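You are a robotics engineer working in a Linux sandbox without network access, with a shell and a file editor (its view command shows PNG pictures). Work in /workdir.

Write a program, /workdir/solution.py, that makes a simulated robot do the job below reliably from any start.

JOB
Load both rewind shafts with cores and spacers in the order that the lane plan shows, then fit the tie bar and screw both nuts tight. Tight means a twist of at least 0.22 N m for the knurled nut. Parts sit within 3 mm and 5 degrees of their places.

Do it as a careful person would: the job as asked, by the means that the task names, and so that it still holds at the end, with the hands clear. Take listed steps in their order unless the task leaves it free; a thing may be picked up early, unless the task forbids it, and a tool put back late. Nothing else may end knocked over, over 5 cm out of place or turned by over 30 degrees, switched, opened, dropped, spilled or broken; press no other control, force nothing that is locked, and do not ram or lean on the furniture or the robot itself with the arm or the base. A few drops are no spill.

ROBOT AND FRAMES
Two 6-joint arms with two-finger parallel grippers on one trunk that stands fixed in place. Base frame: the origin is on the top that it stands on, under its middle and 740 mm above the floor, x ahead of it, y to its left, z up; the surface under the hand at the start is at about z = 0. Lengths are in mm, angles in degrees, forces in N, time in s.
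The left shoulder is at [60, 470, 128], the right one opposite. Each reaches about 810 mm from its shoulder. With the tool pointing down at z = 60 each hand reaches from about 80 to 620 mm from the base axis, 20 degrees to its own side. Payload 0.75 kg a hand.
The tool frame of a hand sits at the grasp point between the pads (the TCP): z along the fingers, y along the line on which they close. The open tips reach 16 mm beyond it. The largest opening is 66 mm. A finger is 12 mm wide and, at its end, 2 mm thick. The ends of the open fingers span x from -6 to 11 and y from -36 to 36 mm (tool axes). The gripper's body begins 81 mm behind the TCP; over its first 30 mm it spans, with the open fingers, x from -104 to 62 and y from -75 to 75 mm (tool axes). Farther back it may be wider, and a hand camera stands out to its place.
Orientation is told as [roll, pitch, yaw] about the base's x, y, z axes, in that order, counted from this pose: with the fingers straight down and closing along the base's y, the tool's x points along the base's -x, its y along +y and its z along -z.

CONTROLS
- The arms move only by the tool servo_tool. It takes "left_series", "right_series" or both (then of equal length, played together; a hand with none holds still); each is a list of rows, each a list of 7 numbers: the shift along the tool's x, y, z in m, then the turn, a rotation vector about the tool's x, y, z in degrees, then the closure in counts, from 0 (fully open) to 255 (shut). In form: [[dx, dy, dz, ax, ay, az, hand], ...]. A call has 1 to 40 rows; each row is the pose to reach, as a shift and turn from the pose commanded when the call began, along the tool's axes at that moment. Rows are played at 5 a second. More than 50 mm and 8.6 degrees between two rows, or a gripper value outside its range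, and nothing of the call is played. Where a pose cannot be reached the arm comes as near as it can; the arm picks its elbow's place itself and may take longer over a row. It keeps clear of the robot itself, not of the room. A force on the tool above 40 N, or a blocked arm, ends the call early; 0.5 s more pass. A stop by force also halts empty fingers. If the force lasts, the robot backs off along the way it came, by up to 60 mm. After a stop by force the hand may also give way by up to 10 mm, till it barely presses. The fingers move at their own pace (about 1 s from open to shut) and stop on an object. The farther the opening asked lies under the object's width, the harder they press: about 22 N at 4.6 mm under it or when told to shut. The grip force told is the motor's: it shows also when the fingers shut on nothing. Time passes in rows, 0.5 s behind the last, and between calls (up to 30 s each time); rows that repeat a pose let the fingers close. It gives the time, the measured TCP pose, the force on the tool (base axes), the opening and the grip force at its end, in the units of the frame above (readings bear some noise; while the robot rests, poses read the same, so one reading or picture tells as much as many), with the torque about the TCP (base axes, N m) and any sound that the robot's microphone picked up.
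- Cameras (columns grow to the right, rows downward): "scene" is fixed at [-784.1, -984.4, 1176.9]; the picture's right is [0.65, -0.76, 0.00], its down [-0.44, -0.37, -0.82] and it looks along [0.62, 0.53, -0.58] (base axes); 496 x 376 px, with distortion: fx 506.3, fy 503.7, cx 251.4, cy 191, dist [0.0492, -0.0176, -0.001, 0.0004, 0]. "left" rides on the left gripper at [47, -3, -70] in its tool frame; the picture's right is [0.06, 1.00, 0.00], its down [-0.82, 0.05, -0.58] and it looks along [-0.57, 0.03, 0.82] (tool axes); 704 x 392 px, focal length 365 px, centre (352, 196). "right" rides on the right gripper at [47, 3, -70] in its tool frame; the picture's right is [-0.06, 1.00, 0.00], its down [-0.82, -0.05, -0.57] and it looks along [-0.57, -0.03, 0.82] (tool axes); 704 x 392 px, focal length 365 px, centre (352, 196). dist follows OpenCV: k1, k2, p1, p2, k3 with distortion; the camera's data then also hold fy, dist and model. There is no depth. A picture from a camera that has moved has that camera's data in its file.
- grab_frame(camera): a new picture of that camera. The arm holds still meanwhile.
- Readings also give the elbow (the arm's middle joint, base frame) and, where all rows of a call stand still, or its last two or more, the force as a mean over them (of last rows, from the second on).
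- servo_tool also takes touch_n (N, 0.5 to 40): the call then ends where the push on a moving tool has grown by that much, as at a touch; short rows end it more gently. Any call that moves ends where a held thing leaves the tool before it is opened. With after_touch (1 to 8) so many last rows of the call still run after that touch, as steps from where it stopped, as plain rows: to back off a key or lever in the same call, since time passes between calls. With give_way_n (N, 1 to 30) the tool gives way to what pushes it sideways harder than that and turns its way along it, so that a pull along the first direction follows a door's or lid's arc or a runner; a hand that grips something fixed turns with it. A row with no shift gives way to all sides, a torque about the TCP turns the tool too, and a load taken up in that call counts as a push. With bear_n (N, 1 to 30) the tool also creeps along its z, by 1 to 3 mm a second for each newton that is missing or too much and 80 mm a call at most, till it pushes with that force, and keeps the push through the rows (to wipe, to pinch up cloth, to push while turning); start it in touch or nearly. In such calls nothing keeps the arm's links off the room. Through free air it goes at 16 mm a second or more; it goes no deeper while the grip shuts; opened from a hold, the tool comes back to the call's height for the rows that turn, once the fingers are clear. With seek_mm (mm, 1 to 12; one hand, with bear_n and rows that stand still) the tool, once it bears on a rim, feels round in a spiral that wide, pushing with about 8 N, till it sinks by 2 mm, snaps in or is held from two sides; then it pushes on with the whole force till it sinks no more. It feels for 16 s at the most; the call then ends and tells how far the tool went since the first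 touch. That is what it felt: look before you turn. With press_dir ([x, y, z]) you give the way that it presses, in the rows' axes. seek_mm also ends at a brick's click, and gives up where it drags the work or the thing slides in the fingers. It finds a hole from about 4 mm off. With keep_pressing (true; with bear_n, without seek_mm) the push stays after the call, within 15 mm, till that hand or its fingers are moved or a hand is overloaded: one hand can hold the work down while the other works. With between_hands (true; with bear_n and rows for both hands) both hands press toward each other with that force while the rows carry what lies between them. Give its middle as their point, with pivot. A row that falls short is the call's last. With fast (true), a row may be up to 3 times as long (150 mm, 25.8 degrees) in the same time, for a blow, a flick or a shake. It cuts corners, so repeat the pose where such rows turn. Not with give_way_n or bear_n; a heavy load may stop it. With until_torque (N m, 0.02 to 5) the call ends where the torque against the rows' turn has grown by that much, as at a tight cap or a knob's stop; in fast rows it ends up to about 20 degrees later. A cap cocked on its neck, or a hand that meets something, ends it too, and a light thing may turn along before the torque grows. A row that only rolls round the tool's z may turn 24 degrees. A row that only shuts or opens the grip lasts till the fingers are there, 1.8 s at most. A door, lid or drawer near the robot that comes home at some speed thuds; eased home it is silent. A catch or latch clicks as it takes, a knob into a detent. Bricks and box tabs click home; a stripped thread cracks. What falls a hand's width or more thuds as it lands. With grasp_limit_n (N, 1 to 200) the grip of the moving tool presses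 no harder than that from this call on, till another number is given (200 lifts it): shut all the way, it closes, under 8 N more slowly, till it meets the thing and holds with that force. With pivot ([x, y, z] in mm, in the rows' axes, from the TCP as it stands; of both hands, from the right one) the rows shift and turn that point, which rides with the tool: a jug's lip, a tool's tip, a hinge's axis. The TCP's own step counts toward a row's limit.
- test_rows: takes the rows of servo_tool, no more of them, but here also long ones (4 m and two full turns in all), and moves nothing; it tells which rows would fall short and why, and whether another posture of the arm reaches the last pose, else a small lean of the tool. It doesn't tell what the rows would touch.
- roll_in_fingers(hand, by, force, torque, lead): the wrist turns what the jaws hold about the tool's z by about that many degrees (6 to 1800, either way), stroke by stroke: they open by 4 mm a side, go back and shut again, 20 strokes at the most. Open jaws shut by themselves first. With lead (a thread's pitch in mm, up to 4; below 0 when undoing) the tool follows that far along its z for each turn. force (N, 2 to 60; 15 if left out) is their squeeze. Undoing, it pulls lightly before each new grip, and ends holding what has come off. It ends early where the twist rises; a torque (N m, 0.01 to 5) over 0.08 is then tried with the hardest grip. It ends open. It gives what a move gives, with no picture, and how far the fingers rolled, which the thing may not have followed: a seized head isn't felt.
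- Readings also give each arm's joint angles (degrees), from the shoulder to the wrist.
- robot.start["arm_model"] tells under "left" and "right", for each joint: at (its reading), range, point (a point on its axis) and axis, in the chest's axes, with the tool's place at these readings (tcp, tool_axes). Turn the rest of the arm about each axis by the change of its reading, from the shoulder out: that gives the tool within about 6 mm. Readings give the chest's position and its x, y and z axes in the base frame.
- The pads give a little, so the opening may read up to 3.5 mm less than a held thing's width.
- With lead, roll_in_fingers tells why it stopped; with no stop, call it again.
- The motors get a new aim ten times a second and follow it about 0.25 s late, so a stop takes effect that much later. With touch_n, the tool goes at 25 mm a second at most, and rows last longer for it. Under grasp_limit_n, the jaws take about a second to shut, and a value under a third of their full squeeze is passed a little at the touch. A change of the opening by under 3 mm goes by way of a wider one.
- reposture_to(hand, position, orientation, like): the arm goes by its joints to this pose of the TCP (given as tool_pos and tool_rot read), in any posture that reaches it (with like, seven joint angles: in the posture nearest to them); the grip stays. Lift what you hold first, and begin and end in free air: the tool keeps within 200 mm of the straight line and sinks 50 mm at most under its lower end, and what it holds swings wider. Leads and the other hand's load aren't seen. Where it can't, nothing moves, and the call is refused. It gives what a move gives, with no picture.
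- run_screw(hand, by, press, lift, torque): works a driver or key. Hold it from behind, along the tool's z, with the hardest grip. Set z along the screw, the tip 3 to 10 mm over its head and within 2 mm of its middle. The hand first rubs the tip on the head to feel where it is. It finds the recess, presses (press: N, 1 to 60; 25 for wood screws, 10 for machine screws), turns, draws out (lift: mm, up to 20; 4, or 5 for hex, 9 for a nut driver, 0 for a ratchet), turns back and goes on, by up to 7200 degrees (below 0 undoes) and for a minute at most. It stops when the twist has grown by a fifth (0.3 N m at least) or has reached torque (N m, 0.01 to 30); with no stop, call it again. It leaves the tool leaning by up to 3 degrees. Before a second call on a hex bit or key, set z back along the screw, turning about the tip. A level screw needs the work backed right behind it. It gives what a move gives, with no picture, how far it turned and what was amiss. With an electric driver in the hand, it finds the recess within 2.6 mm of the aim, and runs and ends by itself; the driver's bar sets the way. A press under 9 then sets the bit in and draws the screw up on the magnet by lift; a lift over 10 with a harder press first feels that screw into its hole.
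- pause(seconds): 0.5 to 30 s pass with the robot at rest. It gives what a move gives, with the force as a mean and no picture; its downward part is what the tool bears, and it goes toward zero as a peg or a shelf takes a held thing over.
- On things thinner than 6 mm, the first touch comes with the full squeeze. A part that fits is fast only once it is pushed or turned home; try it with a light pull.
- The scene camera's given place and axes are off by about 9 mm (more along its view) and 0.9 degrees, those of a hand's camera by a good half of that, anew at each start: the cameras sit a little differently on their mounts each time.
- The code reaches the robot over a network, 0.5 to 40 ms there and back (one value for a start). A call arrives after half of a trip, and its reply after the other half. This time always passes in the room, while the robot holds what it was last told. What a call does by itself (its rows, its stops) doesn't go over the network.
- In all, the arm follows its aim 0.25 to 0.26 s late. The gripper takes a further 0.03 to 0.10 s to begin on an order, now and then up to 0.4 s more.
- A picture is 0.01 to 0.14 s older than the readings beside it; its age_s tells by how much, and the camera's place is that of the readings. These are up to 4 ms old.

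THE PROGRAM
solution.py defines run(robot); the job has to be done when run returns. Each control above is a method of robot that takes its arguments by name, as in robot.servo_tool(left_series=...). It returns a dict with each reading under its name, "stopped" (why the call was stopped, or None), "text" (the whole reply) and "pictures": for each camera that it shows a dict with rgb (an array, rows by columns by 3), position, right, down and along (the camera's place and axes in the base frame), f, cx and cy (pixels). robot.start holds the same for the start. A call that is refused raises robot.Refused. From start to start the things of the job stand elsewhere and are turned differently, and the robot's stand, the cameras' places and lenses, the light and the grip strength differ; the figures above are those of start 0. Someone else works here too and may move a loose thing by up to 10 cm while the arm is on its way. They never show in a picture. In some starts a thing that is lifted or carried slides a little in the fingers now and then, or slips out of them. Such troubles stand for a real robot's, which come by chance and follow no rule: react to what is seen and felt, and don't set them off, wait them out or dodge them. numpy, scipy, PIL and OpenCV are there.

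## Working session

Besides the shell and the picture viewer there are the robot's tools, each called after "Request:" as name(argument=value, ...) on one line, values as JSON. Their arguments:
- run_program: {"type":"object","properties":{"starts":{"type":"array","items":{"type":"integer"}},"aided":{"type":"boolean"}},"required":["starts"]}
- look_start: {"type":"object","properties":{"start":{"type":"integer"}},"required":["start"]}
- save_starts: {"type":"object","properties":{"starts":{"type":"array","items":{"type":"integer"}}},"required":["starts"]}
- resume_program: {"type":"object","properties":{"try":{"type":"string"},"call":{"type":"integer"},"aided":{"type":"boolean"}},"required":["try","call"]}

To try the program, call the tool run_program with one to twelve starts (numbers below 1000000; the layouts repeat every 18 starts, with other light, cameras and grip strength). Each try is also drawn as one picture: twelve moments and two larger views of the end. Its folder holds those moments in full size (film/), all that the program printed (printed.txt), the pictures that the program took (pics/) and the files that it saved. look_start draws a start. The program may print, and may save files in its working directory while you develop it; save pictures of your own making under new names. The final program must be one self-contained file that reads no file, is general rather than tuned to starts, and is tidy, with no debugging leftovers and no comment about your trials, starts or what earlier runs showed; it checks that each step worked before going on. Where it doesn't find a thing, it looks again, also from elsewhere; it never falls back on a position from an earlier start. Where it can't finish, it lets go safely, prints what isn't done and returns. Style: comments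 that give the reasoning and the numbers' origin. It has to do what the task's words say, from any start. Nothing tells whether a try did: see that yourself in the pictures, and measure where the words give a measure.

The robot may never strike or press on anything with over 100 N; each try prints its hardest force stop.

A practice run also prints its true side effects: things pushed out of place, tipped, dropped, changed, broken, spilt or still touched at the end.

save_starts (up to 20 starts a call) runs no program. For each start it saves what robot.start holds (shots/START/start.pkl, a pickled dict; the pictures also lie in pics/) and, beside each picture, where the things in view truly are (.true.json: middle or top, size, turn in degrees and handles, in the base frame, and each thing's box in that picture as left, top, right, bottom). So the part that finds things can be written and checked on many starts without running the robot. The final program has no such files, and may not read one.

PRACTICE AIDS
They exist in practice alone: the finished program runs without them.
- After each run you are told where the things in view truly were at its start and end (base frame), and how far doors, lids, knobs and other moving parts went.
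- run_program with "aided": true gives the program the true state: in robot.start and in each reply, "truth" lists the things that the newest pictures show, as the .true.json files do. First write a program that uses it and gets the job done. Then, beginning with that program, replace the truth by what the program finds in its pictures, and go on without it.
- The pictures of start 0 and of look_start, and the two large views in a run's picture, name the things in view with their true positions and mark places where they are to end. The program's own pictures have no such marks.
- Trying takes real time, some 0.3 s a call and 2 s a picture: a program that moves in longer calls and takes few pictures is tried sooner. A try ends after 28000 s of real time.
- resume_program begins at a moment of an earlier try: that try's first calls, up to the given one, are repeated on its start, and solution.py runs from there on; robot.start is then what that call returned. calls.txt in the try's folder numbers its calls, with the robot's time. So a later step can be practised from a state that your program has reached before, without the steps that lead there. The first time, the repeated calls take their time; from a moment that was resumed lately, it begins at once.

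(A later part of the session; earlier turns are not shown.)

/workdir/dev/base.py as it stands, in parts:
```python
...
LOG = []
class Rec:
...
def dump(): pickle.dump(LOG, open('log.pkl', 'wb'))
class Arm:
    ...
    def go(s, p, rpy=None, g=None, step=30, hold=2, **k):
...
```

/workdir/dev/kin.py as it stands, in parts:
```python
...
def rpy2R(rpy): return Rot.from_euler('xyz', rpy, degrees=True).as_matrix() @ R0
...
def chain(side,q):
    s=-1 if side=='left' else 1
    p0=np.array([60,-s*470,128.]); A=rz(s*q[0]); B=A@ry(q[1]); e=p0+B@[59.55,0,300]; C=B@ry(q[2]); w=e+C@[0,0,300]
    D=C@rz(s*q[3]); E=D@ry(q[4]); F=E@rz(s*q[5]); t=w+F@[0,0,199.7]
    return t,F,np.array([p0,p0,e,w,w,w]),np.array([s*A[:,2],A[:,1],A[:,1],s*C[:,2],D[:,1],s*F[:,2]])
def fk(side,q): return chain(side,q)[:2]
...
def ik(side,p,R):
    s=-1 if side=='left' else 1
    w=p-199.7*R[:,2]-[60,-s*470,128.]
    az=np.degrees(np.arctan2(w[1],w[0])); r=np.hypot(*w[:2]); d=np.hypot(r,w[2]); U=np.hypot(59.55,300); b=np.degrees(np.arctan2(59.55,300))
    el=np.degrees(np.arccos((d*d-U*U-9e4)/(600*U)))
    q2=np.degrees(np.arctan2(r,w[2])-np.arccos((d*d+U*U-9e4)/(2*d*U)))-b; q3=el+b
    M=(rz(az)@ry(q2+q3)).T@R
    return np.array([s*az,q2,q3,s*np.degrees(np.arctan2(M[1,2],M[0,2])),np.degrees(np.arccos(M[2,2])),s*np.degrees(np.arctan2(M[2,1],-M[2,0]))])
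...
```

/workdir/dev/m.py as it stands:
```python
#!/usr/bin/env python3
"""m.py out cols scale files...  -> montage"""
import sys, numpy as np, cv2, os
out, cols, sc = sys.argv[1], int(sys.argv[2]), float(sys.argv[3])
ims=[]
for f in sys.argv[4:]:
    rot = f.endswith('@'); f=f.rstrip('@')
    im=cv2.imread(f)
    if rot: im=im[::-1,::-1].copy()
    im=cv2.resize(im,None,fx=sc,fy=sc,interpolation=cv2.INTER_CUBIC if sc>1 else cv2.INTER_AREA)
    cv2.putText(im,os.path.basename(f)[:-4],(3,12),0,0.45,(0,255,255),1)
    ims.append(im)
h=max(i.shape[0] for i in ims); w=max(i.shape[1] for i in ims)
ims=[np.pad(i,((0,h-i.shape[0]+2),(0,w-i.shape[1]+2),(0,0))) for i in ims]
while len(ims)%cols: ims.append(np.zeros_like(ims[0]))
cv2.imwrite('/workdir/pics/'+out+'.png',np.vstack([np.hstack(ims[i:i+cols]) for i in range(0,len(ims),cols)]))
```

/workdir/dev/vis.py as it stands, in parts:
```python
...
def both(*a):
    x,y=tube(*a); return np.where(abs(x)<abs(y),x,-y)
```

```bash
cd /workdir && cat > dev/cal2.py <<'EOF'
import sys; sys.path.insert(0,'dev')
from kin import *; from vis import *; import pickle
np.set_printoptions(precision=2,suppress=True,linewidth=170)
COL={'narrow spacer':'yellow','medium spacer':'blue','wide spacer':'red'}
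D=pickle.load(open('dev/cal1.pkl','rb'))
def rv(v): return cv2.Rodrigues(np.radians(np.asarray(v,float)))[0]
def mount(side):
    s=-1 if side=='left' else 1
    x=np.array([-s*.06,.9982,0]); z=np.array([-.574,-s*.0345,.8181]); x/=np.linalg.norm(x); z-=x*(x@z); z/=np.linalg.norm(z)
    return np.array([47.4,s*2.87,-70.05-s*0.4]),np.c_[x,np.cross(z,x),z]
def grav(side,q):
    t,F,P,A=chain(side,q)
    ms=[(0.8,(P[1]+2*P[2])/3,1),(0.75,(P[2]+P[3])/2,2),(0.75,P[3]+F[:,2]*85-F[:,0]*5,5)]
    return np.array([sum(A[j]@np.cross(c-P[j],[0,0,-9.81e-3*m]) for m,c,l in ms if l>=j) for j in range(6)])
def cam(side,q,x):
    p,R=fk(side,q+x[:6]); cp,cR=mount(side)
    return p+R@(cp+x[6:9])+x[12:15],R@rv(x[9:12])@cR
if __name__=='__main__':
  OUT={}
  for s,(T,V) in D.items():
    for side in('left','right'):
        W=[v for v in V if v['side']==side and v['obs']]
        cp,cR=mount(side)
        for v in W:
            R=v['Rc']@cR.T; v['qq']=ik(side,v['o']-R@cp,R)
            if not np.all(abs(v['qq']-v['q'])<3): v['qq']=v['q']
            for ob in v['obs']: ob['pc']=v['Rc'].T@(ob['c']-v['o'])
        x=np.zeros(15); sig=np.r_[[3]*6,[5]*3,[.6]*3,[10]*3]
        for it,gate in enumerate((60,40,25,20)):
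            A=[]
            for v in W:
                o,Rc=cam(side,v['qq'],x); a=[]
                for ob in v['obs']:
                    c=o+Rc@ob['pc']; t=min((t for t in T if COL.get(t['name'],'brown')==ob['col']),key=lambda t:np.linalg.norm(t['centre']-c))
                    ob['t']=t if np.linalg.norm(t['centre']-c)<gate else None
                    if ob['t']: a.append(np.r_[ob['pc'],t['centre'][:2],t['size'][2]/2])
                A.append(np.array(a).reshape(-1,6))
            def res(x):
                r=[x/sig]
                for v,a in zip(W,A):
                    o,Rc=cam(side,v['qq'],x); pc=(a[:,3:]-o)@Rc
                    r+=[((pc[:,:2]/pc[:,2:]-a[:,:2]/a[:,2:3])*F).ravel(),(pc[:,2]/a[:,2]-1)*50]
                return np.concatenate(r)
            f=least_squares(res,x,loss='soft_l1',f_scale=2); x=f.x
        print(s,side,x,'med',np.median(abs(f.fun)).round(2),sum(len(a) for a in A),sum(len(v['obs']) for v in W))
        for v in W: v['obs']=[ob for ob in v['obs'] if ob['t']]; v['cam']=cam(side,v['qq'],x)
        OUT[s,side]=(x,[v for v in W if v['obs']])
  pickle.dump(OUT,open('dev/cal2.pkl','wb'))
EOF
time python3 dev/cal2.py 2>&1 | grep -v -i -e warn -e degrees
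```

```text
0 left [-0.05  0.04  0.12  0.01 -2.36  1.   -0.05  3.46  4.67 -0.02  0.04 -0.08 -7.93 -0.62  3.01] med 0.42 117 148
0 right [ 0.38  1.46 -2.1  -0.91  2.7   1.92 -1.38  6.44  1.6   0.45 -1.53  0.01  2.48 -1.39 -3.81] med 0.64 60 103
7 left [ 0.8   0.04  0.21 -2.51  1.45 -2.15 -0.4  -0.67  5.29  0.29 -0.32  0.09  5.63 -4.31 -2.23] med 0.81 40 55
7 right [-0.34 -0.07  0.08  1.04 -0.78 -2.32 -1.72 -1.56  5.9   0.15 -0.11 -0.07 -1.82 -0.57 -1.26] med 0.35 60 100
14 left [ 0.93  0.22 -0.45 -2.59  1.67  0.74 -0.1  -2.27 -5.9  -0.55  0.1  -0.    5.19 -0.61 -0.6 ] med 0.4 67 76
14 right [-0.29 -0.1  -0.2   0.58 -0.27  0.38  2.54 -2.69  4.42 -0.37  0.06  0.05 -2.93  0.59 -2.25] med 0.47 101 129
17 left [ 0.84  0.52 -0.97 -2.01  2.83  3.08  4.62  4.25 -7.56 -0.05  0.39 -0.16  7.13 -0.11 -0.31] med 0.67 64 73
17 right [ 0.19  0.04 -0.1  -0.69 -0.7   2.03  0.93 -0.96  1.55  0.42 -0.21  0.09 -3.68 -0.04  0.37] med 0.33 93 122
real	0m12.465s
user	0m12.565s
sys	0m0.080s
```

```bash
cd /workdir && cat > dev/cal3.py <<'EOF'
import sys; sys.path.insert(0,'dev')
from cal2 import *
OUT=pickle.load(open('dev/cal2.pkl','rb'))
def resid(v,o,Rc,y):
    r=[]
    for ob in v['obs']:
        e=ob['e'][::max(1,len(ob['e'])//30)]; u=(e[:,:2]+0.5-[352,196]-y[2:4])/(F*(1+y[0]/100)); u=u*(1+y[1]/100*(u*u).sum(1))[:,None]
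        d=np.c_[u,np.ones(len(u))]@Rc.T; h=ob['t']['size'][2]; b=ob['col']=='brown'
        r.append(both(o,d,np.r_[np.array(ob['t']['centre'][:2])+ob['d'],h/2],ob['R']+y[4+b],19.5+y[6+b],h))
    return np.concatenate(r)
RES={}
for (s,side),(x0,W) in OUT.items():
    T=[tuple(t['centre']) for t in D[s][0]]
    G=[grav(side,v['qq']) for v in W]
    sig=np.r_[[3]*6,[5]*3,[.6]*3,[10]*3, [2,5,3,3,1,1,1,1], [.3,.5,2,2], [.29]*20, [1,1]]
    def cams(x):
        out=[]
        for v,g in zip(W,G):
            o,Rc=cam(side,v['qq']+g*np.r_[0,x[23:27],0],x); B=rv([*x[47:49],0]); b=np.array([60,470 if side=='left' else -470,0])
            out.append((b+B@(o-b),B@Rc))
        return out
    def res(x):
        r=[x/sig]
        for v,(o,Rc) in zip(W,cams(x)):
            for ob in v['obs']: k=T.index(tuple(ob['t']['centre'])); ob['d']=x[27+2*k:29+2*k]
            r.append(resid(v,o,Rc,x[15:23]))
        return np.concatenate(r)
    f=least_squares(res,np.r_[x0,np.zeros(34)],loss='soft_l1',f_scale=1,max_nfev=15,x_scale=sig); x=f.x
    sd=np.sqrt(np.diag(np.linalg.inv(f.jac.T@f.jac)))
    print(s,side,'q',x[:6],'mnt',x[6:12],'base',x[12:15],x[47:49],'\n    lens',x[15:19],'dims',x[19:23],'grav',x[23:27],'med',np.median(abs(f.fun)).round(2))
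    print('    per image rms',np.array([np.sqrt(np.mean(resid(v,o,Rc,x[15:23])**2)) for v,(o,Rc) in zip(W,cams(x))]).round(1))
    RES[s,side]=(x,W,cams(x))
print('sd',sd[:27],sd[47:])
pickle.dump(RES,open('dev/cal3.pkl','wb'))
EOF
time python3 dev/cal3.py 2>&1 | grep -v -i -e warn -e degrees
```

```text
0 left q [-0.06 -0.1  -2.18  0.   -2.08  0.98] mnt [ 0.27  3.29  2.53 -0.07 -0.23 -0.07] base [-7.98 -0.63  0.12] [0.12 0.1 ] 
    lens [ 0.21  0.07 -0.04  1.86] dims [-0.65 -0.22  0.5   0.39] grav [ 0.01  0.62 -0.16 -1.15] med 0.26
    per image rms [0.4 0.4 0.5 0.5 0.3 0.5 0.5 0.6 0.4 0.5 0.4 0.2 0.4 0.5 0.4 0.5 0.4 0.4 0.4 0.4 0.4 0.4 0.4 0.4 0.5 0.4 0.6 0.4 0.5 0.5 0.6 0.5 0.4]
0 right q [ 0.37 -0.27  4.27 -0.88  2.17  1.72] mnt [-1.25  7.36  0.37  0.34 -1.46  0.01] base [ 2.25 -2.14 -2.2 ] [-0.86  1.21] 
    lens [ 0.1  -0.41  2.16  0.01] dims [-0.67 -0.25  0.71  0.37] grav [-0.08 -1.59 -0.36  1.15] med 0.31
    per image rms [0.5 0.3 0.3 0.3 0.5 0.4 0.4 1.4 0.3 0.6 0.5 0.7 0.9 0.4 1.5 0.7 0.3 0.8 0.8 0.5 0.3 0.4 0.3 0.5 0.4 0.7 1.1 0.3 0.5 0.6]
7 left q [ 0.72  0.33  0.59 -2.48  1.65 -2.19] mnt [-0.83 -0.41  2.18  0.29 -0.39  0.08] base [ 5.78 -2.8  -7.35] [-0.16 -0.16] 
    lens [0.32 0.2  1.42 1.11] dims [-0.44 -0.29  0.51  0.46] grav [ 0.01 -0.26 -0.83 -0.67] med 0.41
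    per image rms [0.9 0.7 0.6 0.5 0.5 0.8 0.6 0.9 0.7 0.5 0.6 0.5 0.5 0.7 0.7 0.6 0.6 0.6 0.4 0.6 0.5 0.7 0.6]
7 right q [-0.3  -0.13  0.03  0.99 -0.92 -2.25] mnt [-1.08 -1.43  3.76  0.16 -0.32 -0.06] base [-1.56  0.04 -2.79] [ 0.12 -0.31] 
    lens [ 0.51 -0.23 -0.15  2.04] dims [-0.83 -0.55  0.47  0.27] grav [ 0.02  0.08 -0.28 -0.38] med 0.25
    per image rms [0.5 0.4 0.3 0.4 0.4 0.3 0.4 0.5 0.4 0.4 0.4 0.5 0.5 0.5 0.5 0.5 0.4 0.4 0.3 0.3 0.3 0.4 0.4 0.6 0.4 0.5 0.5 0.3 0.3 0.3 0.3 0.4]
14 left q [ 0.88  0.15  0.12 -2.63  1.55  0.75] mnt [ 0.45 -1.63 -7.28 -0.54 -0.09 -0.01] base [ 4.19 -0.28 -1.35] [0.41 0.22] 
    lens [-0.21  0.16  0.26 -0.08] dims [-0.86 -0.21  0.49  0.41] grav [-0.03 -0.15 -0.76 -0.56] med 0.23
    per image rms [0.4 4.9 0.3 0.3 0.5 0.4 0.3 0.4 0.4 0.4 0.3 0.4 0.3 0.3 0.4 0.5 0.3 0.3 0.7 0.5 0.2 0.5 0.3 0.5 0.3 0.3 0.4 0.4 0.5]
14 right q [-0.22 -0.32 -0.15  0.49 -0.34  0.42] mnt [ 3.44 -1.81  5.76 -0.08 -0.14  0.04] base [-3.01  0.98  0.08] [0.17 0.41] 
    lens [ 0.22 -0.17 -0.66  0.97] dims [-0.54 -0.5   0.45  0.52] grav [0.01 0.03 0.13 0.09] med 0.23
    per image rms [0.2 0.5 0.4 0.4 0.4 0.5 0.6 0.4 0.3 0.4 0.3 0.5 0.5 0.6 0.6 0.4 0.5 0.3 0.4 0.3 0.3 0.4 0.5 0.4 0.3 0.3 0.4 0.4 0.3 0.3 0.5 0.4 0.3 0.5]
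17 left q [ 0.56 -0.    3.92 -1.91  2.83  2.99] mnt [ 5.9   5.07 -4.11 -0.14  0.01 -0.13] base [5.44 1.24 3.5 ] [0.86 0.45] 
    lens [-0.05  0.13  2.25  0.41] dims [-0.32 -0.41  0.48  0.33] grav [-0.04 -1.54 -0.25  2.94] med 0.53
    per image rms [0.4 0.5 0.4 0.6 0.4 0.9 0.8 0.5 0.7 0.9 0.7 6.8 6.  0.8 0.6 0.8 1.1 0.2 0.5 0.6 0.4 0.4 0.7 1.2 0.6 6.6 0.6 1. ]
17 right q [ 0.23 -0.41 -0.68 -0.73 -0.43  2.12] mnt [ 1.77 -0.94 -0.83  0.46 -0.56  0.08] base [-3.34  0.08 -2.69] [-0.32  0.28] 
    lens [ 0.17  0.02 -0.27  1.83] dims [-0.54 -0.33  0.36  0.38] grav [ 0.    0.14 -0.59 -0.71] med 0.24
    per image rms [0.4 0.4 0.4 0.4 0.3 0.4 0.5 0.4 0.2 0.5 0.5 0.5 0.4 0.4 0.4 0.6 0.4 0.3 0.3 0.4 0.4 0.4 0.5 0.5 0.6 0.6 0.5 0.6 0.5 0.3 0.5 0.3 0.8]
sd [0.04 0.18 0.24 0.02 0.06 0.6  0.39 0.56 1.7  0.03 0.09 0.6  0.37 0.29 1.61 0.18 0.1  0.3  0.66 0.03 0.04 0.06 0.06 0.01 0.06 0.32 0.35] [0.1  0.08]
real	0m38.486s
user	0m44.821s
sys	0m0.110s
```

```bash
cd /workdir && cat > dev/cal4.py <<'EOF'
import sys; sys.path.insert(0,'dev')
from cal2 import *
RES=pickle.load(open('dev/cal3.pkl','rb'))
def fk2(side,q,L,tw):
    s=-1 if side=='left' else 1
    p0=np.array([60,-s*470,128.]); A=rz(s*q[0])@rv([tw[0],0,0]); B=A@ry(q[1])@rv([tw[1],0,tw[2]]); e=p0+A@[L[3],L[4],0]+B@[59.55,0,300+L[0]]; C=B@ry(q[2])@rv([tw[3],0,0]); w=e+C@[0,0,300+L[1]]
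    Dd=C@rz(s*q[3])@rv([tw[4],0,0]); E=Dd@ry(q[4])@rv([tw[5],0,0]); Fr=E@rz(s*q[5]); return w+Fr@[0,0,199.7+L[2]],Fr
BL=dict(q=[3]*6,mnt=[5]*3+[.6]*3,base=[10]*3,dims=[1]*5,pos=[.29]*20,tilt=[1,1],lens=[2,5,3,3],grav=[.3,.5,2,2],links=[3,3,.01,3,3],tw=[1]*6,gain=[3]*6,ecc=[1]*12,play=[.5]*6,flex=[.5]*6, gsign=[.5]*6)
def fit(key,extra,show=()):
    s,side=key; x0,W,_=RES[key]; T=[tuple(t['centre']) for t in D[s][0]]
    names=['q','mnt','base','dims','pos']+extra; sig=np.concatenate([BL[n] for n in names]); cut=np.cumsum([len(BL[n]) for n in names])[:-1]
    for v in W:
        v['g']=grav(side,v['qq']); J=jac(side,v['qq']); v['tau']=J[:3].T@v['F']*180/np.pi/1000+J[3:].T@v['M']
        E=[]
        for ob in v['obs']:
            e=ob['e'][::max(1,len(ob['e'])//20)]; E.append(np.c_[e[:,:2],np.tile([T.index(tuple(ob['t']['centre'])),*ob['t']['centre'][:2],ob['t']['size'][2],ob['R'],ob['col']=='brown'],(len(e),1))])
        v['E']=np.vstack(E)
    E=np.vstack([v['E'] for v in W]); idx=np.concatenate([[i]*len(v['E']) for i,v in enumerate(W)]); qm=np.mean([v['qq'] for v in W],0)
    def res(x):
        P={n:np.zeros(len(b)) for n,b in BL.items()}; P.update(zip(names,np.split(x,cut))); O=[];RR=[]
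        B=rv([*P['tilt'],0]); b=np.array([60,470 if side=='left' else -470,0]); cp,cR=mount(side); cR=rv(P['mnt'][3:])@cR
        for v in W:
            q=v['qq']; q=q+P['q']+v['g']*np.r_[0,P['grav'],0]+P['gain']/100*(q-qm)+P['ecc'][:6]*np.sin(np.radians(2*q))+P['ecc'][6:]*np.cos(np.radians(2*q))+P['play']*np.sign(v['tau'])+P['flex']*v['tau']+P['gsign']*np.tanh(v['g']/.03)
            p,R=fk2(side,q,P['links'],P['tw']); O.append(b+B@(p+R@(cp+P['mnt'][:3])+P['base']-b)); RR.append(B@R@cR)
        O=np.array(O)[idx]; y=P['lens']; u=(E[:,:2]+0.5-[352,196]-y[2:4])/(F*(1+y[0]/100)); u=u*(1+y[1]/100*(u*u).sum(1))[:,None]
        d=np.einsum('nij,nj->ni',np.array(RR)[idx],np.c_[u,np.ones(len(u))]); h=E[:,5]; br=E[:,7].astype(int); c=E[:,3:5]+P['pos'].reshape(-1,2)[E[:,2].astype(int)]
        sl=d[:,:2]/d[:,2:]; m=O[:,:2]-c+sl*(h/2-O[:,2])[:,None]; t=np.clip(-(m*sl).sum(1)/(sl*sl).sum(1),-h/2,h/2); t2=np.sign((m*sl).sum(1))*h/2; r=[]
        for tt,rad in((t,E[:,6]+P['dims'][br]),(t2,19.5+P['dims'][2+br])):
            p=m+sl*tt[:,None]; l=np.linalg.norm(p,axis=1); k=(p*sl).sum(1)/l; r.append((l-rad)/np.sqrt(1+k*k)*F/np.abs((h/2+tt-O[:,2])/d[:,2]))
        return np.r_[x/sig,(np.where(abs(r[0])<abs(r[1]),r[0],-r[1])-P['dims'][4])*2]
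    f=least_squares(res,np.r_[pickle.load(open('dev/cal2.pkl','rb'))[key][0],np.zeros(len(sig)-15)],loss='cauchy',f_scale=2,max_nfev=12,x_scale=sig)
    P=dict(zip(names,np.split(f.x,cut)))
    return f.cost,P,len(E)
if __name__=='__main__':
  for key in RES:
    c0,P,n=fit(key,[]); print(key,n,round(c0),P['dims'],{e:round(fit(key,[e])[0]-c0) for e in list(BL)[5:]},flush=True)
EOF
time python3 dev/cal4.py 2>&1 | grep -v -i -e warn -e degrees
```

```text
(0, 'left') 2537 892 [ 0.06  0.31 -0.25 -0.22 -0.64] {'tilt': -15, 'lens': -5, 'grav': -137, 'links': -26, 'tw': -23, 'gain': -50, 'ecc': -196, 'play': -8, 'flex': -8, 'gsign': -15}
(0, 'right') 1310 984 [ 0.17  0.37 -0.39 -0.46 -0.85] {'tilt': -96, 'lens': -93, 'grav': -145, 'links': -127, 'tw': -37, 'gain': -140, 'ecc': -582, 'play': -30, 'flex': -60, 'gsign': 2}
(7, 'left') 881 481 [ 0.34  0.44 -0.11 -0.18 -0.91] {'tilt': -49, 'lens': -36, 'grav': -106, 'links': -60, 'tw': -84, 'gain': -43, 'ecc': -188, 'play': -71, 'flex': -29, 'gsign': -30}
(7, 'right') 1304 309 [ 0.28  0.48 -0.66 -0.7  -1.03] {'tilt': -16, 'lens': -4, 'grav': -3, 'links': -6, 'tw': -17, 'gain': -2, 'ecc': -11, 'play': -4, 'flex': -9, 'gsign': -7}
(14, 'left') 1457 444 [-0.07  0.26 -0.42 -0.15 -0.62] {'tilt': -8, 'lens': -4, 'grav': -14, 'links': -44, 'tw': -25, 'gain': -24, 'ecc': -40, 'play': -3, 'flex': -7, 'gsign': -10}
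(14, 'right') 2174 729 [ 0.07  0.1  -0.05 -0.16 -0.54] {'tilt': -272, 'lens': -5, 'grav': -71, 'links': -155, 'tw': -191, 'gain': -57, 'ecc': -111, 'play': -20, 'flex': -26, 'gsign': -117}
(17, 'left') 1445 2024 [ 0.21  0.38 -0.01 -0.35 -0.69] {'tilt': -25, 'lens': -13, 'grav': -155, 'links': -28, 'tw': -43, 'gain': -43, 'ecc': -253, 'play': -27, 'flex': -13, 'gsign': -6}
(17, 'right') 2012 507 [ 0.37  0.63 -0.6  -0.62 -0.99] {'tilt': -10, 'lens': -3, 'grav': -10, 'links': -17, 'tw': -9, 'gain': -18, 'ecc': -29, 'play': -4, 'flex': -11, 'gsign': -1}
real	4m19.290s
user	5m14.791s
sys	0m0.457s
```

```bash
cd /workdir && cat > dev/cal5.py <<'EOF'
import sys; sys.path.insert(0,'dev')
from cal4 import *
for key in [(0,'right'),(0,'left'),(7,'left'),(14,'right')]:
    c,P,n=fit(key,['ecc','grav','tilt']); print(key,round(c),{k:v for k,v in P.items() if k!='pos'})
    side=key[1]
    for v in sorted(RES[key][1],key=lambda v:v['qq'][2])[::3]:
        q0=v['qq']; dq=P['q']+v['g']*np.r_[0,P['grav'],0]+P['ecc'][:6]*np.sin(np.radians(2*q0))+P['ecc'][6:]*np.cos(np.radians(2*q0))
        B=rv([*P['tilt'],0]); b=np.array([60,470 if side=='left' else -470,0])
        p,R=fk(side,q0+dq); p=b+B@(p+P['base']-b); p0,R1=fk(side,q0)
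        print('   ',q0.round(0),dq,p-p0,Rot.from_matrix(B@R@R1.T).as_rotvec(degrees=True))
EOF
time python3 dev/cal5.py 2>&1 | grep -v -i -e warn -e degrees
```

```text
(0, 'right') 330 {'q': array([ 0.27, -4.71,  2.54, -0.81,  2.04,  1.75]), 'mnt': array([-4.55,  4.61, -2.46,  0.13, -0.91,  0.02]), 'base': array([ 3.19, -1.11, -3.52]), 'dims': array([ 0.45,  0.58, -0.57, -0.51, -0.99]), 'ecc': array([ 0.01, -2.96, -0.19,  0.35, -0.24, -0.07, -0.06,  0.17,  0.11, -0.03,  0.64,  0.06]), 'grav': array([ 0.97, -0.78,  0.28,  1.07]), 'tilt': array([-0.16,  0.4 ])}
    [  51.   49.   18.    7.  109. -100.] [ 0.28  0.42  0.12 -0.79  1.73  1.67] [  1.04  -4.99 -12.4 ] [-2.49  1.38 -1.5 ]
    [ 46.  31.  27.   0. 125. -37.] [ 0.28 -0.56  0.25 -0.85  2.04  1.83] [-0.73 -6.98 -2.75] [-1.99  0.97 -2.  ]
    [ 50.  11.  66.  -0. 103.  50.] [ 0.28 -0.3  -0.21 -0.84  1.6   1.68] [ 2.03 -5.39 -2.88] [-1.53  0.42 -1.59]
    [  26.   16.   69.    3.   96. -102.] [ 0.24 -0.27 -0.23 -0.83  1.44  1.67] [ 0.9  -3.58 -3.45] [-1.4   0.9  -1.44]
    [53.  3. 79.  6. 95.  1.] [ 0.29 -0.17 -0.25 -0.79  1.52  1.81] [ 2.67 -4.96 -3.86] [-1.63  0.55 -1.45]
    [ 81.  -3.  83.   2. 102.  52.] [ 0.32 -0.24 -0.17 -0.82  1.56  1.67] [ 5.27 -6.06 -2.44] [-1.47 -0.28 -1.45]
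    [ 60.  -9.  87.   2. 100. -20.] [ 0.3  -0.22 -0.17 -0.83  1.58  1.84] [ 3.41 -5.93 -3.52] [-1.62  0.37 -1.67]
    [ 49. -12.  93.  -8.  99. -16.] [ 0.28 -0.24 -0.13 -0.91  1.54  1.84] [ 2.65 -5.61 -3.12] [-1.43  0.29 -1.89]
    [ 35. -12.  94.   0.  98. -61.] [ 0.25 -0.25 -0.12 -0.85  1.51  1.78] [ 1.5  -4.9  -3.71] [-1.51  0.82 -1.64]
    [ 31.  -7. 100.  -6.  83. -49.] [ 0.25 -0.14 -0.13 -0.9   1.43  1.81] [ 1.62 -4.36 -4.39] [-1.35  0.79 -1.65]
(0, 'left') 658 {'q': array([ 0.03,  0.17, -1.65, -0.12, -2.  ,  1.  ]), 'mnt': array([-0.41,  3.23,  3.75, -0.06,  0.06, -0.07]), 'base': array([-7.47, -1.11, -0.7 ]), 'dims': array([-0.07,  0.19, -0.19, -0.19, -0.58]), 'ecc': array([-0.09,  0.08,  0.12, -0.06,  0.15,  0.04,  0.03,  0.06,  0.08,  0.14, -0.01, -0.02]), 'grav': array([-0.05,  0.46, -0.27, -1.01]), 'tilt': array([0.02, 0.09])}
    [ 49.  44.  14.  -5. 125. -75.] [-0.06 -0.16 -0.25  0.03 -2.12  1.  ] [-1.8  -6.13  1.  ] [-1.88 -1.69  0.88]
    [  55.   25.   46.    1.  116. -111.] [-0.06 -0.08 -0.14  0.03 -2.02  1.04] [-2.72 -6.77 -0.76] [-1.73 -1.27  1.12]
    [ 39.  31.  53.  -3. 103. -80.] [-0.05 -0.12 -0.08  0.03 -1.99  1.  ] [-1.53 -5.34 -0.74] [-1.33 -1.71  0.92]
    [ 54.  16.  63.  -6. 107. -69.] [-0.06 -0.05 -0.14  0.02 -2.03  0.99] [-2.33 -6.74 -0.72] [-1.78 -1.36  0.82]
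    [60. 11. 76. -4. 91. 95.] [-0.06 -0.04 -0.15  0.   -2.01  1.01] [-3.05 -7.42  0.2 ] [-1.96 -1.02  0.93]
    [51.  3. 83.  8. 93.  6.] [-0.06 -0.01 -0.17  0.02 -2.06  0.99] [-2.06 -7.05  0.16] [-1.66 -1.15  1.32]
    [ 52.   9.  87.  -0.  89. -69.] [-0.06 -0.03 -0.23  0.03 -1.95  0.99] [-2.21 -7.03 -0.27] [-1.69 -1.3   1.04]
    [ 60.  -5.  89.  10.  98. -15.] [-0.06  0.01 -0.22  0.02 -2.06  0.96] [-3.   -7.93  0.06] [-1.79 -0.91  1.35]
    [ 42.   5.  91.   1.  76. -63.] [-0.05 -0.02 -0.19  0.03 -2.02  0.98] [-1.22 -6.13  1.  ] [-1.58 -1.46  1.05]
    [ 38. -17. 105.   1.  88. -58.] [-0.04  0.03 -0.24  0.03 -2.05  0.97] [-0.75 -6.04  0.8 ] [-1.46 -1.59  1.06]
    [ 57. -27. 115.  -3.  94. -10.] [-0.06  0.05 -0.28  0.02 -2.02  0.97] [-2.53 -7.86  0.09] [-1.89 -1.19  0.92]
(7, 'left') 257 {'q': array([ 0.74, -0.86,  0.3 , -2.54,  1.5 , -2.17]), 'mnt': array([-1.41, -1.69,  5.68,  0.27, -0.26,  0.1 ]), 'base': array([ 3.93, -0.96, -2.01]), 'dims': array([ 0.3 ,  0.47, -0.28, -0.03, -0.85]), 'ecc': array([ 0.04, -0.35, -0.2 ,  0.28, -0.05, -0.03,  0.02,  0.1 , -0.01,  0.02, -0.14, -0.02]), 'grav': array([ 0.14, -0.19, -0.03, -0.27]), 'tilt': array([0.56, 0.17])}
    [ 73.  46.  13.  -9. 118.  67.] [ 0.74 -0.1  -0.35 -2.61  1.6  -2.18] [ 3.58  2.39 -3.85] [ 2.59 -1.46 -1.31]
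    [ 55.  50.  18.   3.  99. -49.] [ 0.77 -0.04 -0.44 -2.49  1.6  -2.13] [ 2.36  1.53 -6.33] [ 3.02 -1.5  -1.91]
    [ 66.  41.  46. -17.  85. -57.] [ 0.75 -0.06 -0.56 -2.69  1.6  -2.13] [ 4.51  1.21 -1.69] [ 3.18 -1.84 -2.11]
    [ 50.  22.  61.   3.  84. -39.] [ 0.77 -0.09 -0.53 -2.49  1.58 -2.14] [ 3.38  1.16 -4.35] [ 3.11 -1.53 -2.59]
    [ 90.  29.  75. -31.  86. 155.] [ 0.72 -0.13 -0.39 -2.79  1.67 -2.15] [ 6.91 -0.73  2.16] [ 2.58 -2.45 -2.31]
    [ 87.  20.  95. -32.  78.  13.] [ 0.72 -0.16 -0.23 -2.79  1.64 -2.19] [ 7.75 -1.02  2.02] [ 2.85 -2.29 -2.86]
    [ 95. -10. 126. -31.  76.  34.] [ 0.71 -0.23 -0.06 -2.79  1.63 -2.2 ] [10.15 -1.12  2.45] [ 2.56 -2.53 -3.01]
    [ 95. -20. 132. -37.  76.  49.] [ 0.71 -0.26 -0.08 -2.81  1.62 -2.19] [10.15 -1.57  3.39] [ 2.54 -2.82 -2.62]
(14, 'right') 430 {'q': array([-0.29, -0.14,  0.32,  0.57, -0.36,  0.36]), 'mnt': array([ 3.05, -1.74,  5.67, -0.16, -0.04,  0.04]), 'base': array([-3.08,  1.01, -0.54]), 'dims': array([ 0.11,  0.2 , -0.15, -0.17, -0.59]), 'ecc': array([ 0.04,  0.11,  0.  ,  0.14,  0.01, -0.03, -0.02, -0.01, -0.03, -0.07, -0.03,  0.03]), 'grav': array([-0.02, -0.12,  0.41,  0.26]), 'tilt': array([0.11, 0.42])}
    [ 63.  45.  14.  -0. 124.  14.] [-0.25 -0.22 -0.04  0.51 -0.35  0.37] [-0.22  0.9   0.65] [ 0.84  0.51 -0.36]
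    [62. 15. 71. -0. 89. 51.] [-0.25 -0.24 -0.06  0.51 -0.3   0.32] [-0.87  1.24  1.  ] [ 0.9   0.62 -0.53]
    [ 72.  19.  76. -10.  95. 139.] [-0.25 -0.23 -0.03  0.51 -0.36  0.4 ] [-1.4   1.63  0.35] [ 0.9   0.64 -0.63]
    [66.  6. 83. -3. 84. 45.] [-0.25 -0.26 -0.06  0.51 -0.3   0.33] [-1.05  1.25  1.11] [ 0.91  0.67 -0.55]
    [ 65. -10. 100.  -5.  79. -41.] [-0.25 -0.28 -0.07  0.49 -0.29  0.39] [-1.23  1.19  0.97] [ 0.95  0.66 -0.61]
    [ 69. -20. 107.   3.  90.  26.] [-0.25 -0.28 -0.06  0.51 -0.31  0.35] [-1.56  1.45  1.12] [ 0.89  0.69 -0.6 ]
    [ 51. -16. 110.  -2.  73. -86.] [-0.25 -0.28 -0.07  0.49 -0.29  0.33] [-1.17  1.39  0.58] [ 0.96  0.44 -0.6 ]
    [ 41. -31. 115.  -6.  92. -34.] [-0.26 -0.28 -0.07  0.49 -0.31  0.4 ] [-1.29  1.51 -0.29] [ 0.95  0.24 -0.57]
    [ 58. -32. 116.  -5.  86.   5.] [-0.25 -0.28 -0.08  0.5  -0.29  0.39] [-1.61  1.45  0.39] [ 0.97  0.55 -0.56]
    [ 38. -31. 119.  -6.  84. -40.] [-0.26 -0.28 -0.08  0.49 -0.29  0.4 ] [-1.27  1.55 -0.18] [ 0.96  0.22 -0.6 ]
    [ 85. -25. 126.  -9.  73.  53.] [-0.27 -0.28 -0.07  0.51 -0.3   0.32] [-2.33  1.73  0.97] [ 0.85  0.9  -0.64]
    [-13. -68. 149.   7.  96.   7.] [-0.33 -0.17 -0.09  0.51 -0.31  0.38] [-0.34  1.87  0.02] [ 0.51 -0.2  -0.66]
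real	0m17.791s
user	0m20.236s
sys	0m0.146s
```

```bash
cd /workdir && cat dev/base.py dev/kin.py > solution.py; cat >> solution.py <<'EOF'
import contextlib
def play(A, qs, g=None, **k):
    rows=[]
    g=A.g if g is None else g
    for q in qs:
        p,R=fk(A.side,q)
        rows.append([*map(float,A.R.T@(p-A.p)/1000),*map(float,Rot.from_matrix(A.R.T@R).as_rotvec(degrees=True)),g])
    A.p,A.R,A.g=p,R,g
    r=A.r.servo_tool(**{A.side+'_series':rows},**k)
    LOG[-1]=LOG[-1][:3]+((A.side,A.p.copy(),A.R.copy()),)
    return r
def meas(A,r): return ik(A.side,np.array(r[A.side+'_tool_pos']),rpy2R(r[A.side+'_tool_rot']))
def run(robot):
    np.set_printoptions(precision=2,suppress=True,linewidth=170)
    robot = Rec(robot); rng=np.random.default_rng(1)
    try:
      with contextlib.redirect_stdout(open('out.txt','w')):
        L = Arm(robot, 'left'); R = Arm(robot, 'right')
        L.go([300, 280, 280], [0, 0, -90]); L.go([300, 210, 330], [0, -55, -90])
        for yaw in (0,45,90,135):
            R.go([300,-130,190],[0,0,yaw]); robot.grab_frame(camera='left')
        R.go([300,-130,190],[0,0,90])
        R.go([300,-30,280],[0,-60,90]); R.go([300,-0,330],[0,-88,90]); robot.grab_frame(camera='left')
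        R.go([300,-130,220],[0,0,45])
        L.go([300,400,250],[0,0,-20])
        R.go([380,-70,190],[0,-15,50])
        q0=ik('right',R.p,R.R); p0=R.p.copy()
        def rep(n,r): print(n,meas(R,r)-q0,np.array(r['right_tool_pos'])-p0,r['right_force'])
        D=np.array([.5,1,1,1,1,.6])
        for name in ('plain','dither2','dither3'):
            for i in range(5):
                d=rng.choice([-1,1],6)*2
                play(R,[q0+d/2,q0+d,q0+d])
                if name=='plain':
                    rep(name,play(R,[q0+d/2,q0,q0,q0]))
                    if i<2:
                        for k in range(3): rep('  wait',robot.pause(seconds=2))
                else:
                    n=int(name[-1]); qs=[]
                    for k,a in enumerate(np.linspace(1.3,0.15,8)): qs+=[q0+D*a*(-1)**k*np.array([1,1,-1,1,1,1])]*n
                    rep(name,play(R,[q0+d/2]+qs+[q0,q0]))
        for j in range(6):
            print('joint',j)
            out=[]
            for a in (1.5,1,.5,0,-.5,-1,-1.5,-1,-.5,0,.5,1,1.5):
                q=q0.copy(); q[j]+=a; out.append((meas(R,play(R,[q,q]))-q0)[j])
            print(np.array(out)); play(R,[q0])
    finally:
        dump()
EOF
```

```text
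(no output)
```

Request:
run_program(starts=[6,8], aided=true)

```text
start 6: the program ran to its end; ended at 200 s after 137 calls; force stops 0; side effects: none; picture: runs/005_start6/film.png
truly, at the start (base frame, mm): narrow core middle [435.0, 193.0, 8.0], turned -4.0 degrees; narrow spacer middle [345.0, -165.0, 8.0], turned -2.0 degrees; medium spacer middle [262.0, -212.0, 11.0], turned -150.0 degrees; medium core middle [403.0, 458.0, 11.0], turned 12.0 degrees; narrow core middle [471.0, 94.0, 8.0], turned 164.0 degrees; narrow spacer middle [416.0, -327.0, 8.0], turned 51.0 degrees; wide spacer middle [495.0, 0.0, 15.0], turned 103.0 degrees; wide core middle [210.0, 103.0, 15.0], turned -82.0 degrees; medium core middle [246.0, -318.0, 11.0], turned -172.0 degrees; medium spacer middle [171.0, 187.0, 11.0], turned -136.0 degrees; tie bar middle [185.0, -42.0, 6.0], turned 70.0 degrees; knurled nut middle [373.0, 312.0, 9.0], turned -115.0 degrees; knurled nut middle [484.0, -190.0, 9.0], turned 132.0 degrees; leaflet middle [661.0, 214.0, 133.0], turned -91.0 degrees
truly, at the end (base frame, mm): narrow core middle [435.0, 193.0, 8.0], turned -4.0 degrees; narrow spacer middle [345.0, -165.0, 8.0], turned -2.0 degrees; medium spacer middle [262.0, -212.0, 11.0], turned -150.0 degrees; medium core middle [403.0, 458.0, 11.0], turned 12.0 degrees; narrow core middle [471.0, 94.0, 8.0], turned 164.0 degrees; narrow spacer middle [416.0, -327.0, 8.0], turned 51.0 degrees; wide spacer middle [495.0, 0.0, 15.0], turned 103.0 degrees; wide core middle [210.0, 103.0, 15.0], turned -82.0 degrees; medium core middle [246.0, -318.0, 11.0], turned -172.0 degrees; medium spacer middle [171.0, 187.0, 11.0], turned -136.0 degrees; tie bar middle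 [185.0, -42.0, 6.0], turned 70.0 degrees; knurled nut middle [373.0, 312.0, 9.0], turned -115.0 degrees; knurled nut middle [484.0, -190.0, 9.0], turned 132.0 degrees; lane plan middle [663.0, -210.0, 133.0], turned -90.0 degrees; leaflet middle [661.0, 214.0, 133.0], turned -91.0 degrees

start 8: the program ran to its end; ended at 197 s after 137 calls; force stops 0; side effects: none; picture: runs/005_start8/film.png
truly, at the start (base frame, mm): narrow core middle [214.0, 268.0, 8.0], turned 73.0 degrees; narrow spacer middle [371.0, -277.0, 8.0], turned -28.0 degrees; medium spacer middle [310.0, -84.0, 11.0], turned 162.0 degrees; medium core middle [84.0, 166.0, 11.0], turned -38.0 degrees; narrow core middle [470.0, 360.0, 8.0], turned 2.0 degrees; narrow spacer middle [221.0, -240.0, 8.0], turned 26.0 degrees; wide spacer middle [333.0, -172.0, 15.0], turned 27.0 degrees; wide core middle [478.0, 474.0, 15.0], turned -142.0 degrees; medium core middle [515.0, -66.0, 11.0], turned 167.0 degrees; medium spacer middle [394.0, 297.0, 11.0], turned 9.0 degrees; tie bar middle [201.0, 49.0, 6.0], turned -72.0 degrees; knurled nut middle [476.0, 83.0, 9.0], turned 141.0 degrees; knurled nut middle [465.0, -146.0, 9.0], turned 130.0 degrees; leaflet middle [663.0, 280.0, 133.0], turned -88.0 degrees; lane plan middle [663.0, -160.0, 133.0], turned -90.0 degrees
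truly, at the end (base frame, mm): narrow core middle [214.0, 268.0, 8.0], turned 73.0 degrees; narrow spacer middle [371.0, -277.0, 8.0], turned -28.0 degrees; medium spacer middle [310.0, -84.0, 11.0], turned 162.0 degrees; medium core middle [84.0, 166.0, 11.0], turned -38.0 degrees; narrow core middle [470.0, 360.0, 8.0], turned 2.0 degrees; wide core middle [478.0, 474.0, 15.0], turned -142.0 degrees; medium core middle [515.0, -66.0, 11.0], turned 167.0 degrees; medium spacer middle [394.0, 297.0, 11.0], turned 9.0 degrees; tie bar middle [201.0, 49.0, 6.0], turned -72.0 degrees; knurled nut middle [476.0, 83.0, 9.0], turned 141.0 degrees; knurled nut middle [465.0, -146.0, 9.0], turned 130.0 degrees; lane plan middle [663.0, -160.0, 133.0], turned -90.0 degrees; leaflet middle [663.0, 280.0, 133.0], turned -88.0 degrees
```

```bash
cd /workdir; tail -n +13 runs/005_start6/out.txt; tail -n 17 runs/005_start8/out.txt; head -12 runs/005_start6/out.txt | cut -c1-100; dev/m.py a 2 1 $(ls runs/005_start6/pics/*_left.png | tail -5 | sed 's/$/@/') runs/005_start6/film/11*
```

```text
plain [-0.12  1.77 -0.05 -0.03  0.37 -0.49] [  1.3  -0.3 -15.9] [-1.6, -4.0, -4.3]
  wait [-0.08  1.7  -0.08 -0.04  0.28 -0.45] [  1.3   0.2 -15. ] [-0.9, -2.2, -3.9]
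  wait [-0.07  1.65 -0.18 -0.05  0.32 -0.43] [  1.3   0.4 -14. ] [-0.5, -0.3, -2.8]
  wait [-0.05  1.61 -0.19 -0.05  0.28 -0.42] [  1.3   0.6 -13.5] [0.2, -0.8, -1.6]
plain [ 0.38  2.05 -0.35 -0.85  0.62  0.12] [  0.2   1.2 -16.7] [6.5, 9.1, 2.7]
  wait [ 0.37  2.   -0.29 -0.86  0.61  0.21] [  0.2   0.9 -16.6] [5.3, 8.5, 1.6]
  wait [ 0.36  1.95 -0.26 -0.86  0.64  0.2 ] [  0.1   0.7 -16.3] [5.2, 6.4, 1.3]
  wait [ 0.34  1.85 -0.15 -0.86  0.53  0.18] [  0.2   0.5 -16. ] [4.4, 6.7, 0.9]
plain [ 0.09  1.87 -0.17 -0.8   0.22  0.32] [  2.5   0.1 -15.9] [8.2, 8.9, 3.1]
plain [ 0.05  0.42  0.59 -0.39  0.3   0.17] [-1.  -2.6 -7.6] [-3.8, -5.3, -3.0]
plain [ 0.14  0.36 -0.11 -0.34  0.06 -0.16] [ 0.3  0.5 -2.6] [0.9, 2.1, 1.8]
dither2 [ 0.19  0.83 -0.13 -0.64  0.43  0.36] [ 0.3 -0.4 -6.9] [1.6, 1.9, 1.3]
dither2 [ 0.29  1.02  0.05 -0.7   0.06  0.19] [ 0.2  0.7 -9.4] [2.6, 4.1, 1.5]
dither2 [ 0.23  0.88 -0.15 -0.73  0.29  0.33] [ 0.6  0.1 -7.2] [1.6, 0.5, 1.5]
dither2 [ 0.36  1.66  0.32 -0.7  -0.15  0.26] [ -0.1   1.3 -16.6] [4.5, 5.5, 0.2]
dither2 [ 0.27  1.01  0.02 -0.58  0.28  0.14] [-0.4  0.3 -9.4] [1.6, 2.9, 2.5]
dither3 [ 0.18  1.09  0.38 -0.35 -0.16  0.38] [ -0.2   0.5 -11.9] [3.2, 4.2, 0.5]
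dither3 [ 0.23  1.2  -0.02 -0.47  0.23  0.07] [ -0.1   0.7 -10.8] [-0.3, 0.2, -0.9]
dither3 [ 0.22  1.38  0.03 -0.72  0.11  0.32] [  0.9   0.4 -12.6] [0.7, 1.1, -1.7]
dither3 [ 0.19  1.06  0.01 -0.27  0.34  0.07] [-0.7  0.4 -9.8] [-2.2, -2.9, -3.6]
dither3 [ 0.07  1.46 -0.05 -0.23  0.39 -0.06] [  0.3   0.1 -13.1] [2.4, 3.4, 0.8]
joint 0
[ 1.51  1.31  0.78  0.3  -0.15 -0.71 -1.22 -0.93 -0.46  0.09  0.57  1.1   1.59]
joint 1
[1.5  1.46 1.49 1.48 1.48 1.44 1.14 0.97 0.95 0.89 0.96 0.95 1.59]
joint 2
[ 1.58  1.51  1.03  0.51 -0.25 -0.47 -1.26 -1.13 -0.62 -0.49  0.05  0.99  1.44]
joint 3
[ 0.61  0.62  0.04 -0.47 -0.93 -1.53 -2.   -1.83 -1.03 -0.85 -0.07  0.12  0.82]
joint 4
[ 1.65  1.07  0.96  0.48  0.03 -0.5  -0.89 -0.72 -0.56  0.06  0.62  0.61  1.1 ]
joint 5
[ 1.28  1.27  1.    0.47  0.   -0.53 -1.29 -0.81 -0.33 -0.18  0.53  0.52  1.32]
dither3 [-0.11  0.21  0.61  0.33 -0.13 -0.1 ] [-1.  -1.1 -5.5] [-0.7, -1.2, -2.5]
dither3 [-0.02  0.33  0.38  0.15 -0.21 -0.15] [-0.4  0.  -5.1] [1.4, 1.0, -0.5]
dither3 [-0.04  0.1   0.67  0.26 -0.28 -0.2 ] [-1.2 -0.7 -4.8] [0.1, 0.1, -1.0]
dither3 [-0.07  0.17  0.4   0.1  -0.27  0.01] [ 0.  -0.4 -3.7] [0.1, -1.2, -1.4]
dither3 [-0.06  0.2   0.53  0.21 -0.13 -0.01] [-0.9 -0.8 -4.9] [-1.6, -2.6, -2.4]
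joint 0
[ 1.28  1.14  0.63  0.13 -0.38 -0.95 -1.37 -1.23 -0.67 -0.16  0.39  0.76  1.37]
joint 1
[ 0.23  0.22  0.22  0.24  0.17  0.22 -0.33 -0.33 -0.31 -0.28 -0.33  0.14  0.24]
joint 2
[ 1.63  1.65  1.57  0.96  0.12 -0.16 -0.51 -0.53 -0.35 -0.01  0.38  1.02  1.43]
joint 3
[ 1.42  1.42  1.02  0.75 -0.03 -0.51 -1.   -0.72 -0.41  0.35  0.56  1.03  1.62]
joint 4
[ 1.13  1.07  0.44  0.34 -0.19 -0.86 -1.07 -1.36 -1.12 -0.54 -0.09  0.44  0.7 ]
joint 5
[ 1.24  1.25  0.75  0.13 -0.14 -0.57 -1.46 -1.27 -0.92 -0.24 -0.26  0.39  1.28]
left t 3.6 cmd [300. 280. 280.] [  0.   0. -90.] err [ 2.6 -2.2 -3.5] [0.4 0.5 0.3] F [7.0, -6.0, 5.
left t 6.1 cmd [300. 210. 330.] [  0. -55. -90.] err [ 3.4  0.  -3.5] [ 0.2  0.7 -0.1] F [7.8, -2.9,
right t 9.6 cmd [ 300. -130.  190.] [0. 0. 0.] err [-0.5 -3.1 -1.9] [-0.7  0.1  0. ] F [-4.5, -7.5, 
right t 12.0 cmd [ 300. -130.  190.] [ 0.  0. 45.] err [-1.  -1.6 -1.5] [-0.6  0.  -0.1] F [-3.7, -5
right t 14.3 cmd [ 300. -130.  190.] [ 0.  0. 90.] err [-0.6 -1.1 -1.4] [-0.4  0.   0. ] F [-0.6, -2
right t 16.7 cmd [ 300. -130.  190.] [  0.   0. 135.] err [-0.6 -1.1 -1.2] [-0.4  0.  -0.2] F [-0.9,
right t 19.1 cmd [ 300. -130.  190.] [ 0.  0. 90.] err [-0.1 -0.9 -1.3] [-0.4 -0.2  0.1] F [-3.0, -3
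right t 21.8 cmd [300. -30. 280.] [  0. -60.  90.] err [  0.9   3.9 -15.6] [-1.9  0.8  0.4] F [6.3, 
right t 23.5 cmd [300.   0. 330.] [ -0. -88.  90.] err [ 0.4 -0.9  1.7] [-0.6 -0.7 -0.1] F [0.3, 0.9
right t 27.3 cmd [ 300. -130.  220.] [ 0.  0. 45.] err [-1.3 -1.5 -1.2] [-0.4 -0.1  0.1] F [-5.2, -8
left t 30.8 cmd [300. 400. 250.] [  0.   0. -20.] err [-2.  -0.2 -1.3] [-0.7  0.1 -0.2] F [-5.2, 0.4
right t 32.5 cmd [380. -70. 190.] [  0. -15.  50.] err [-1.9 -1.3 -2.1] [-0.8  0.2  0.1] F [-5.8, -7
```

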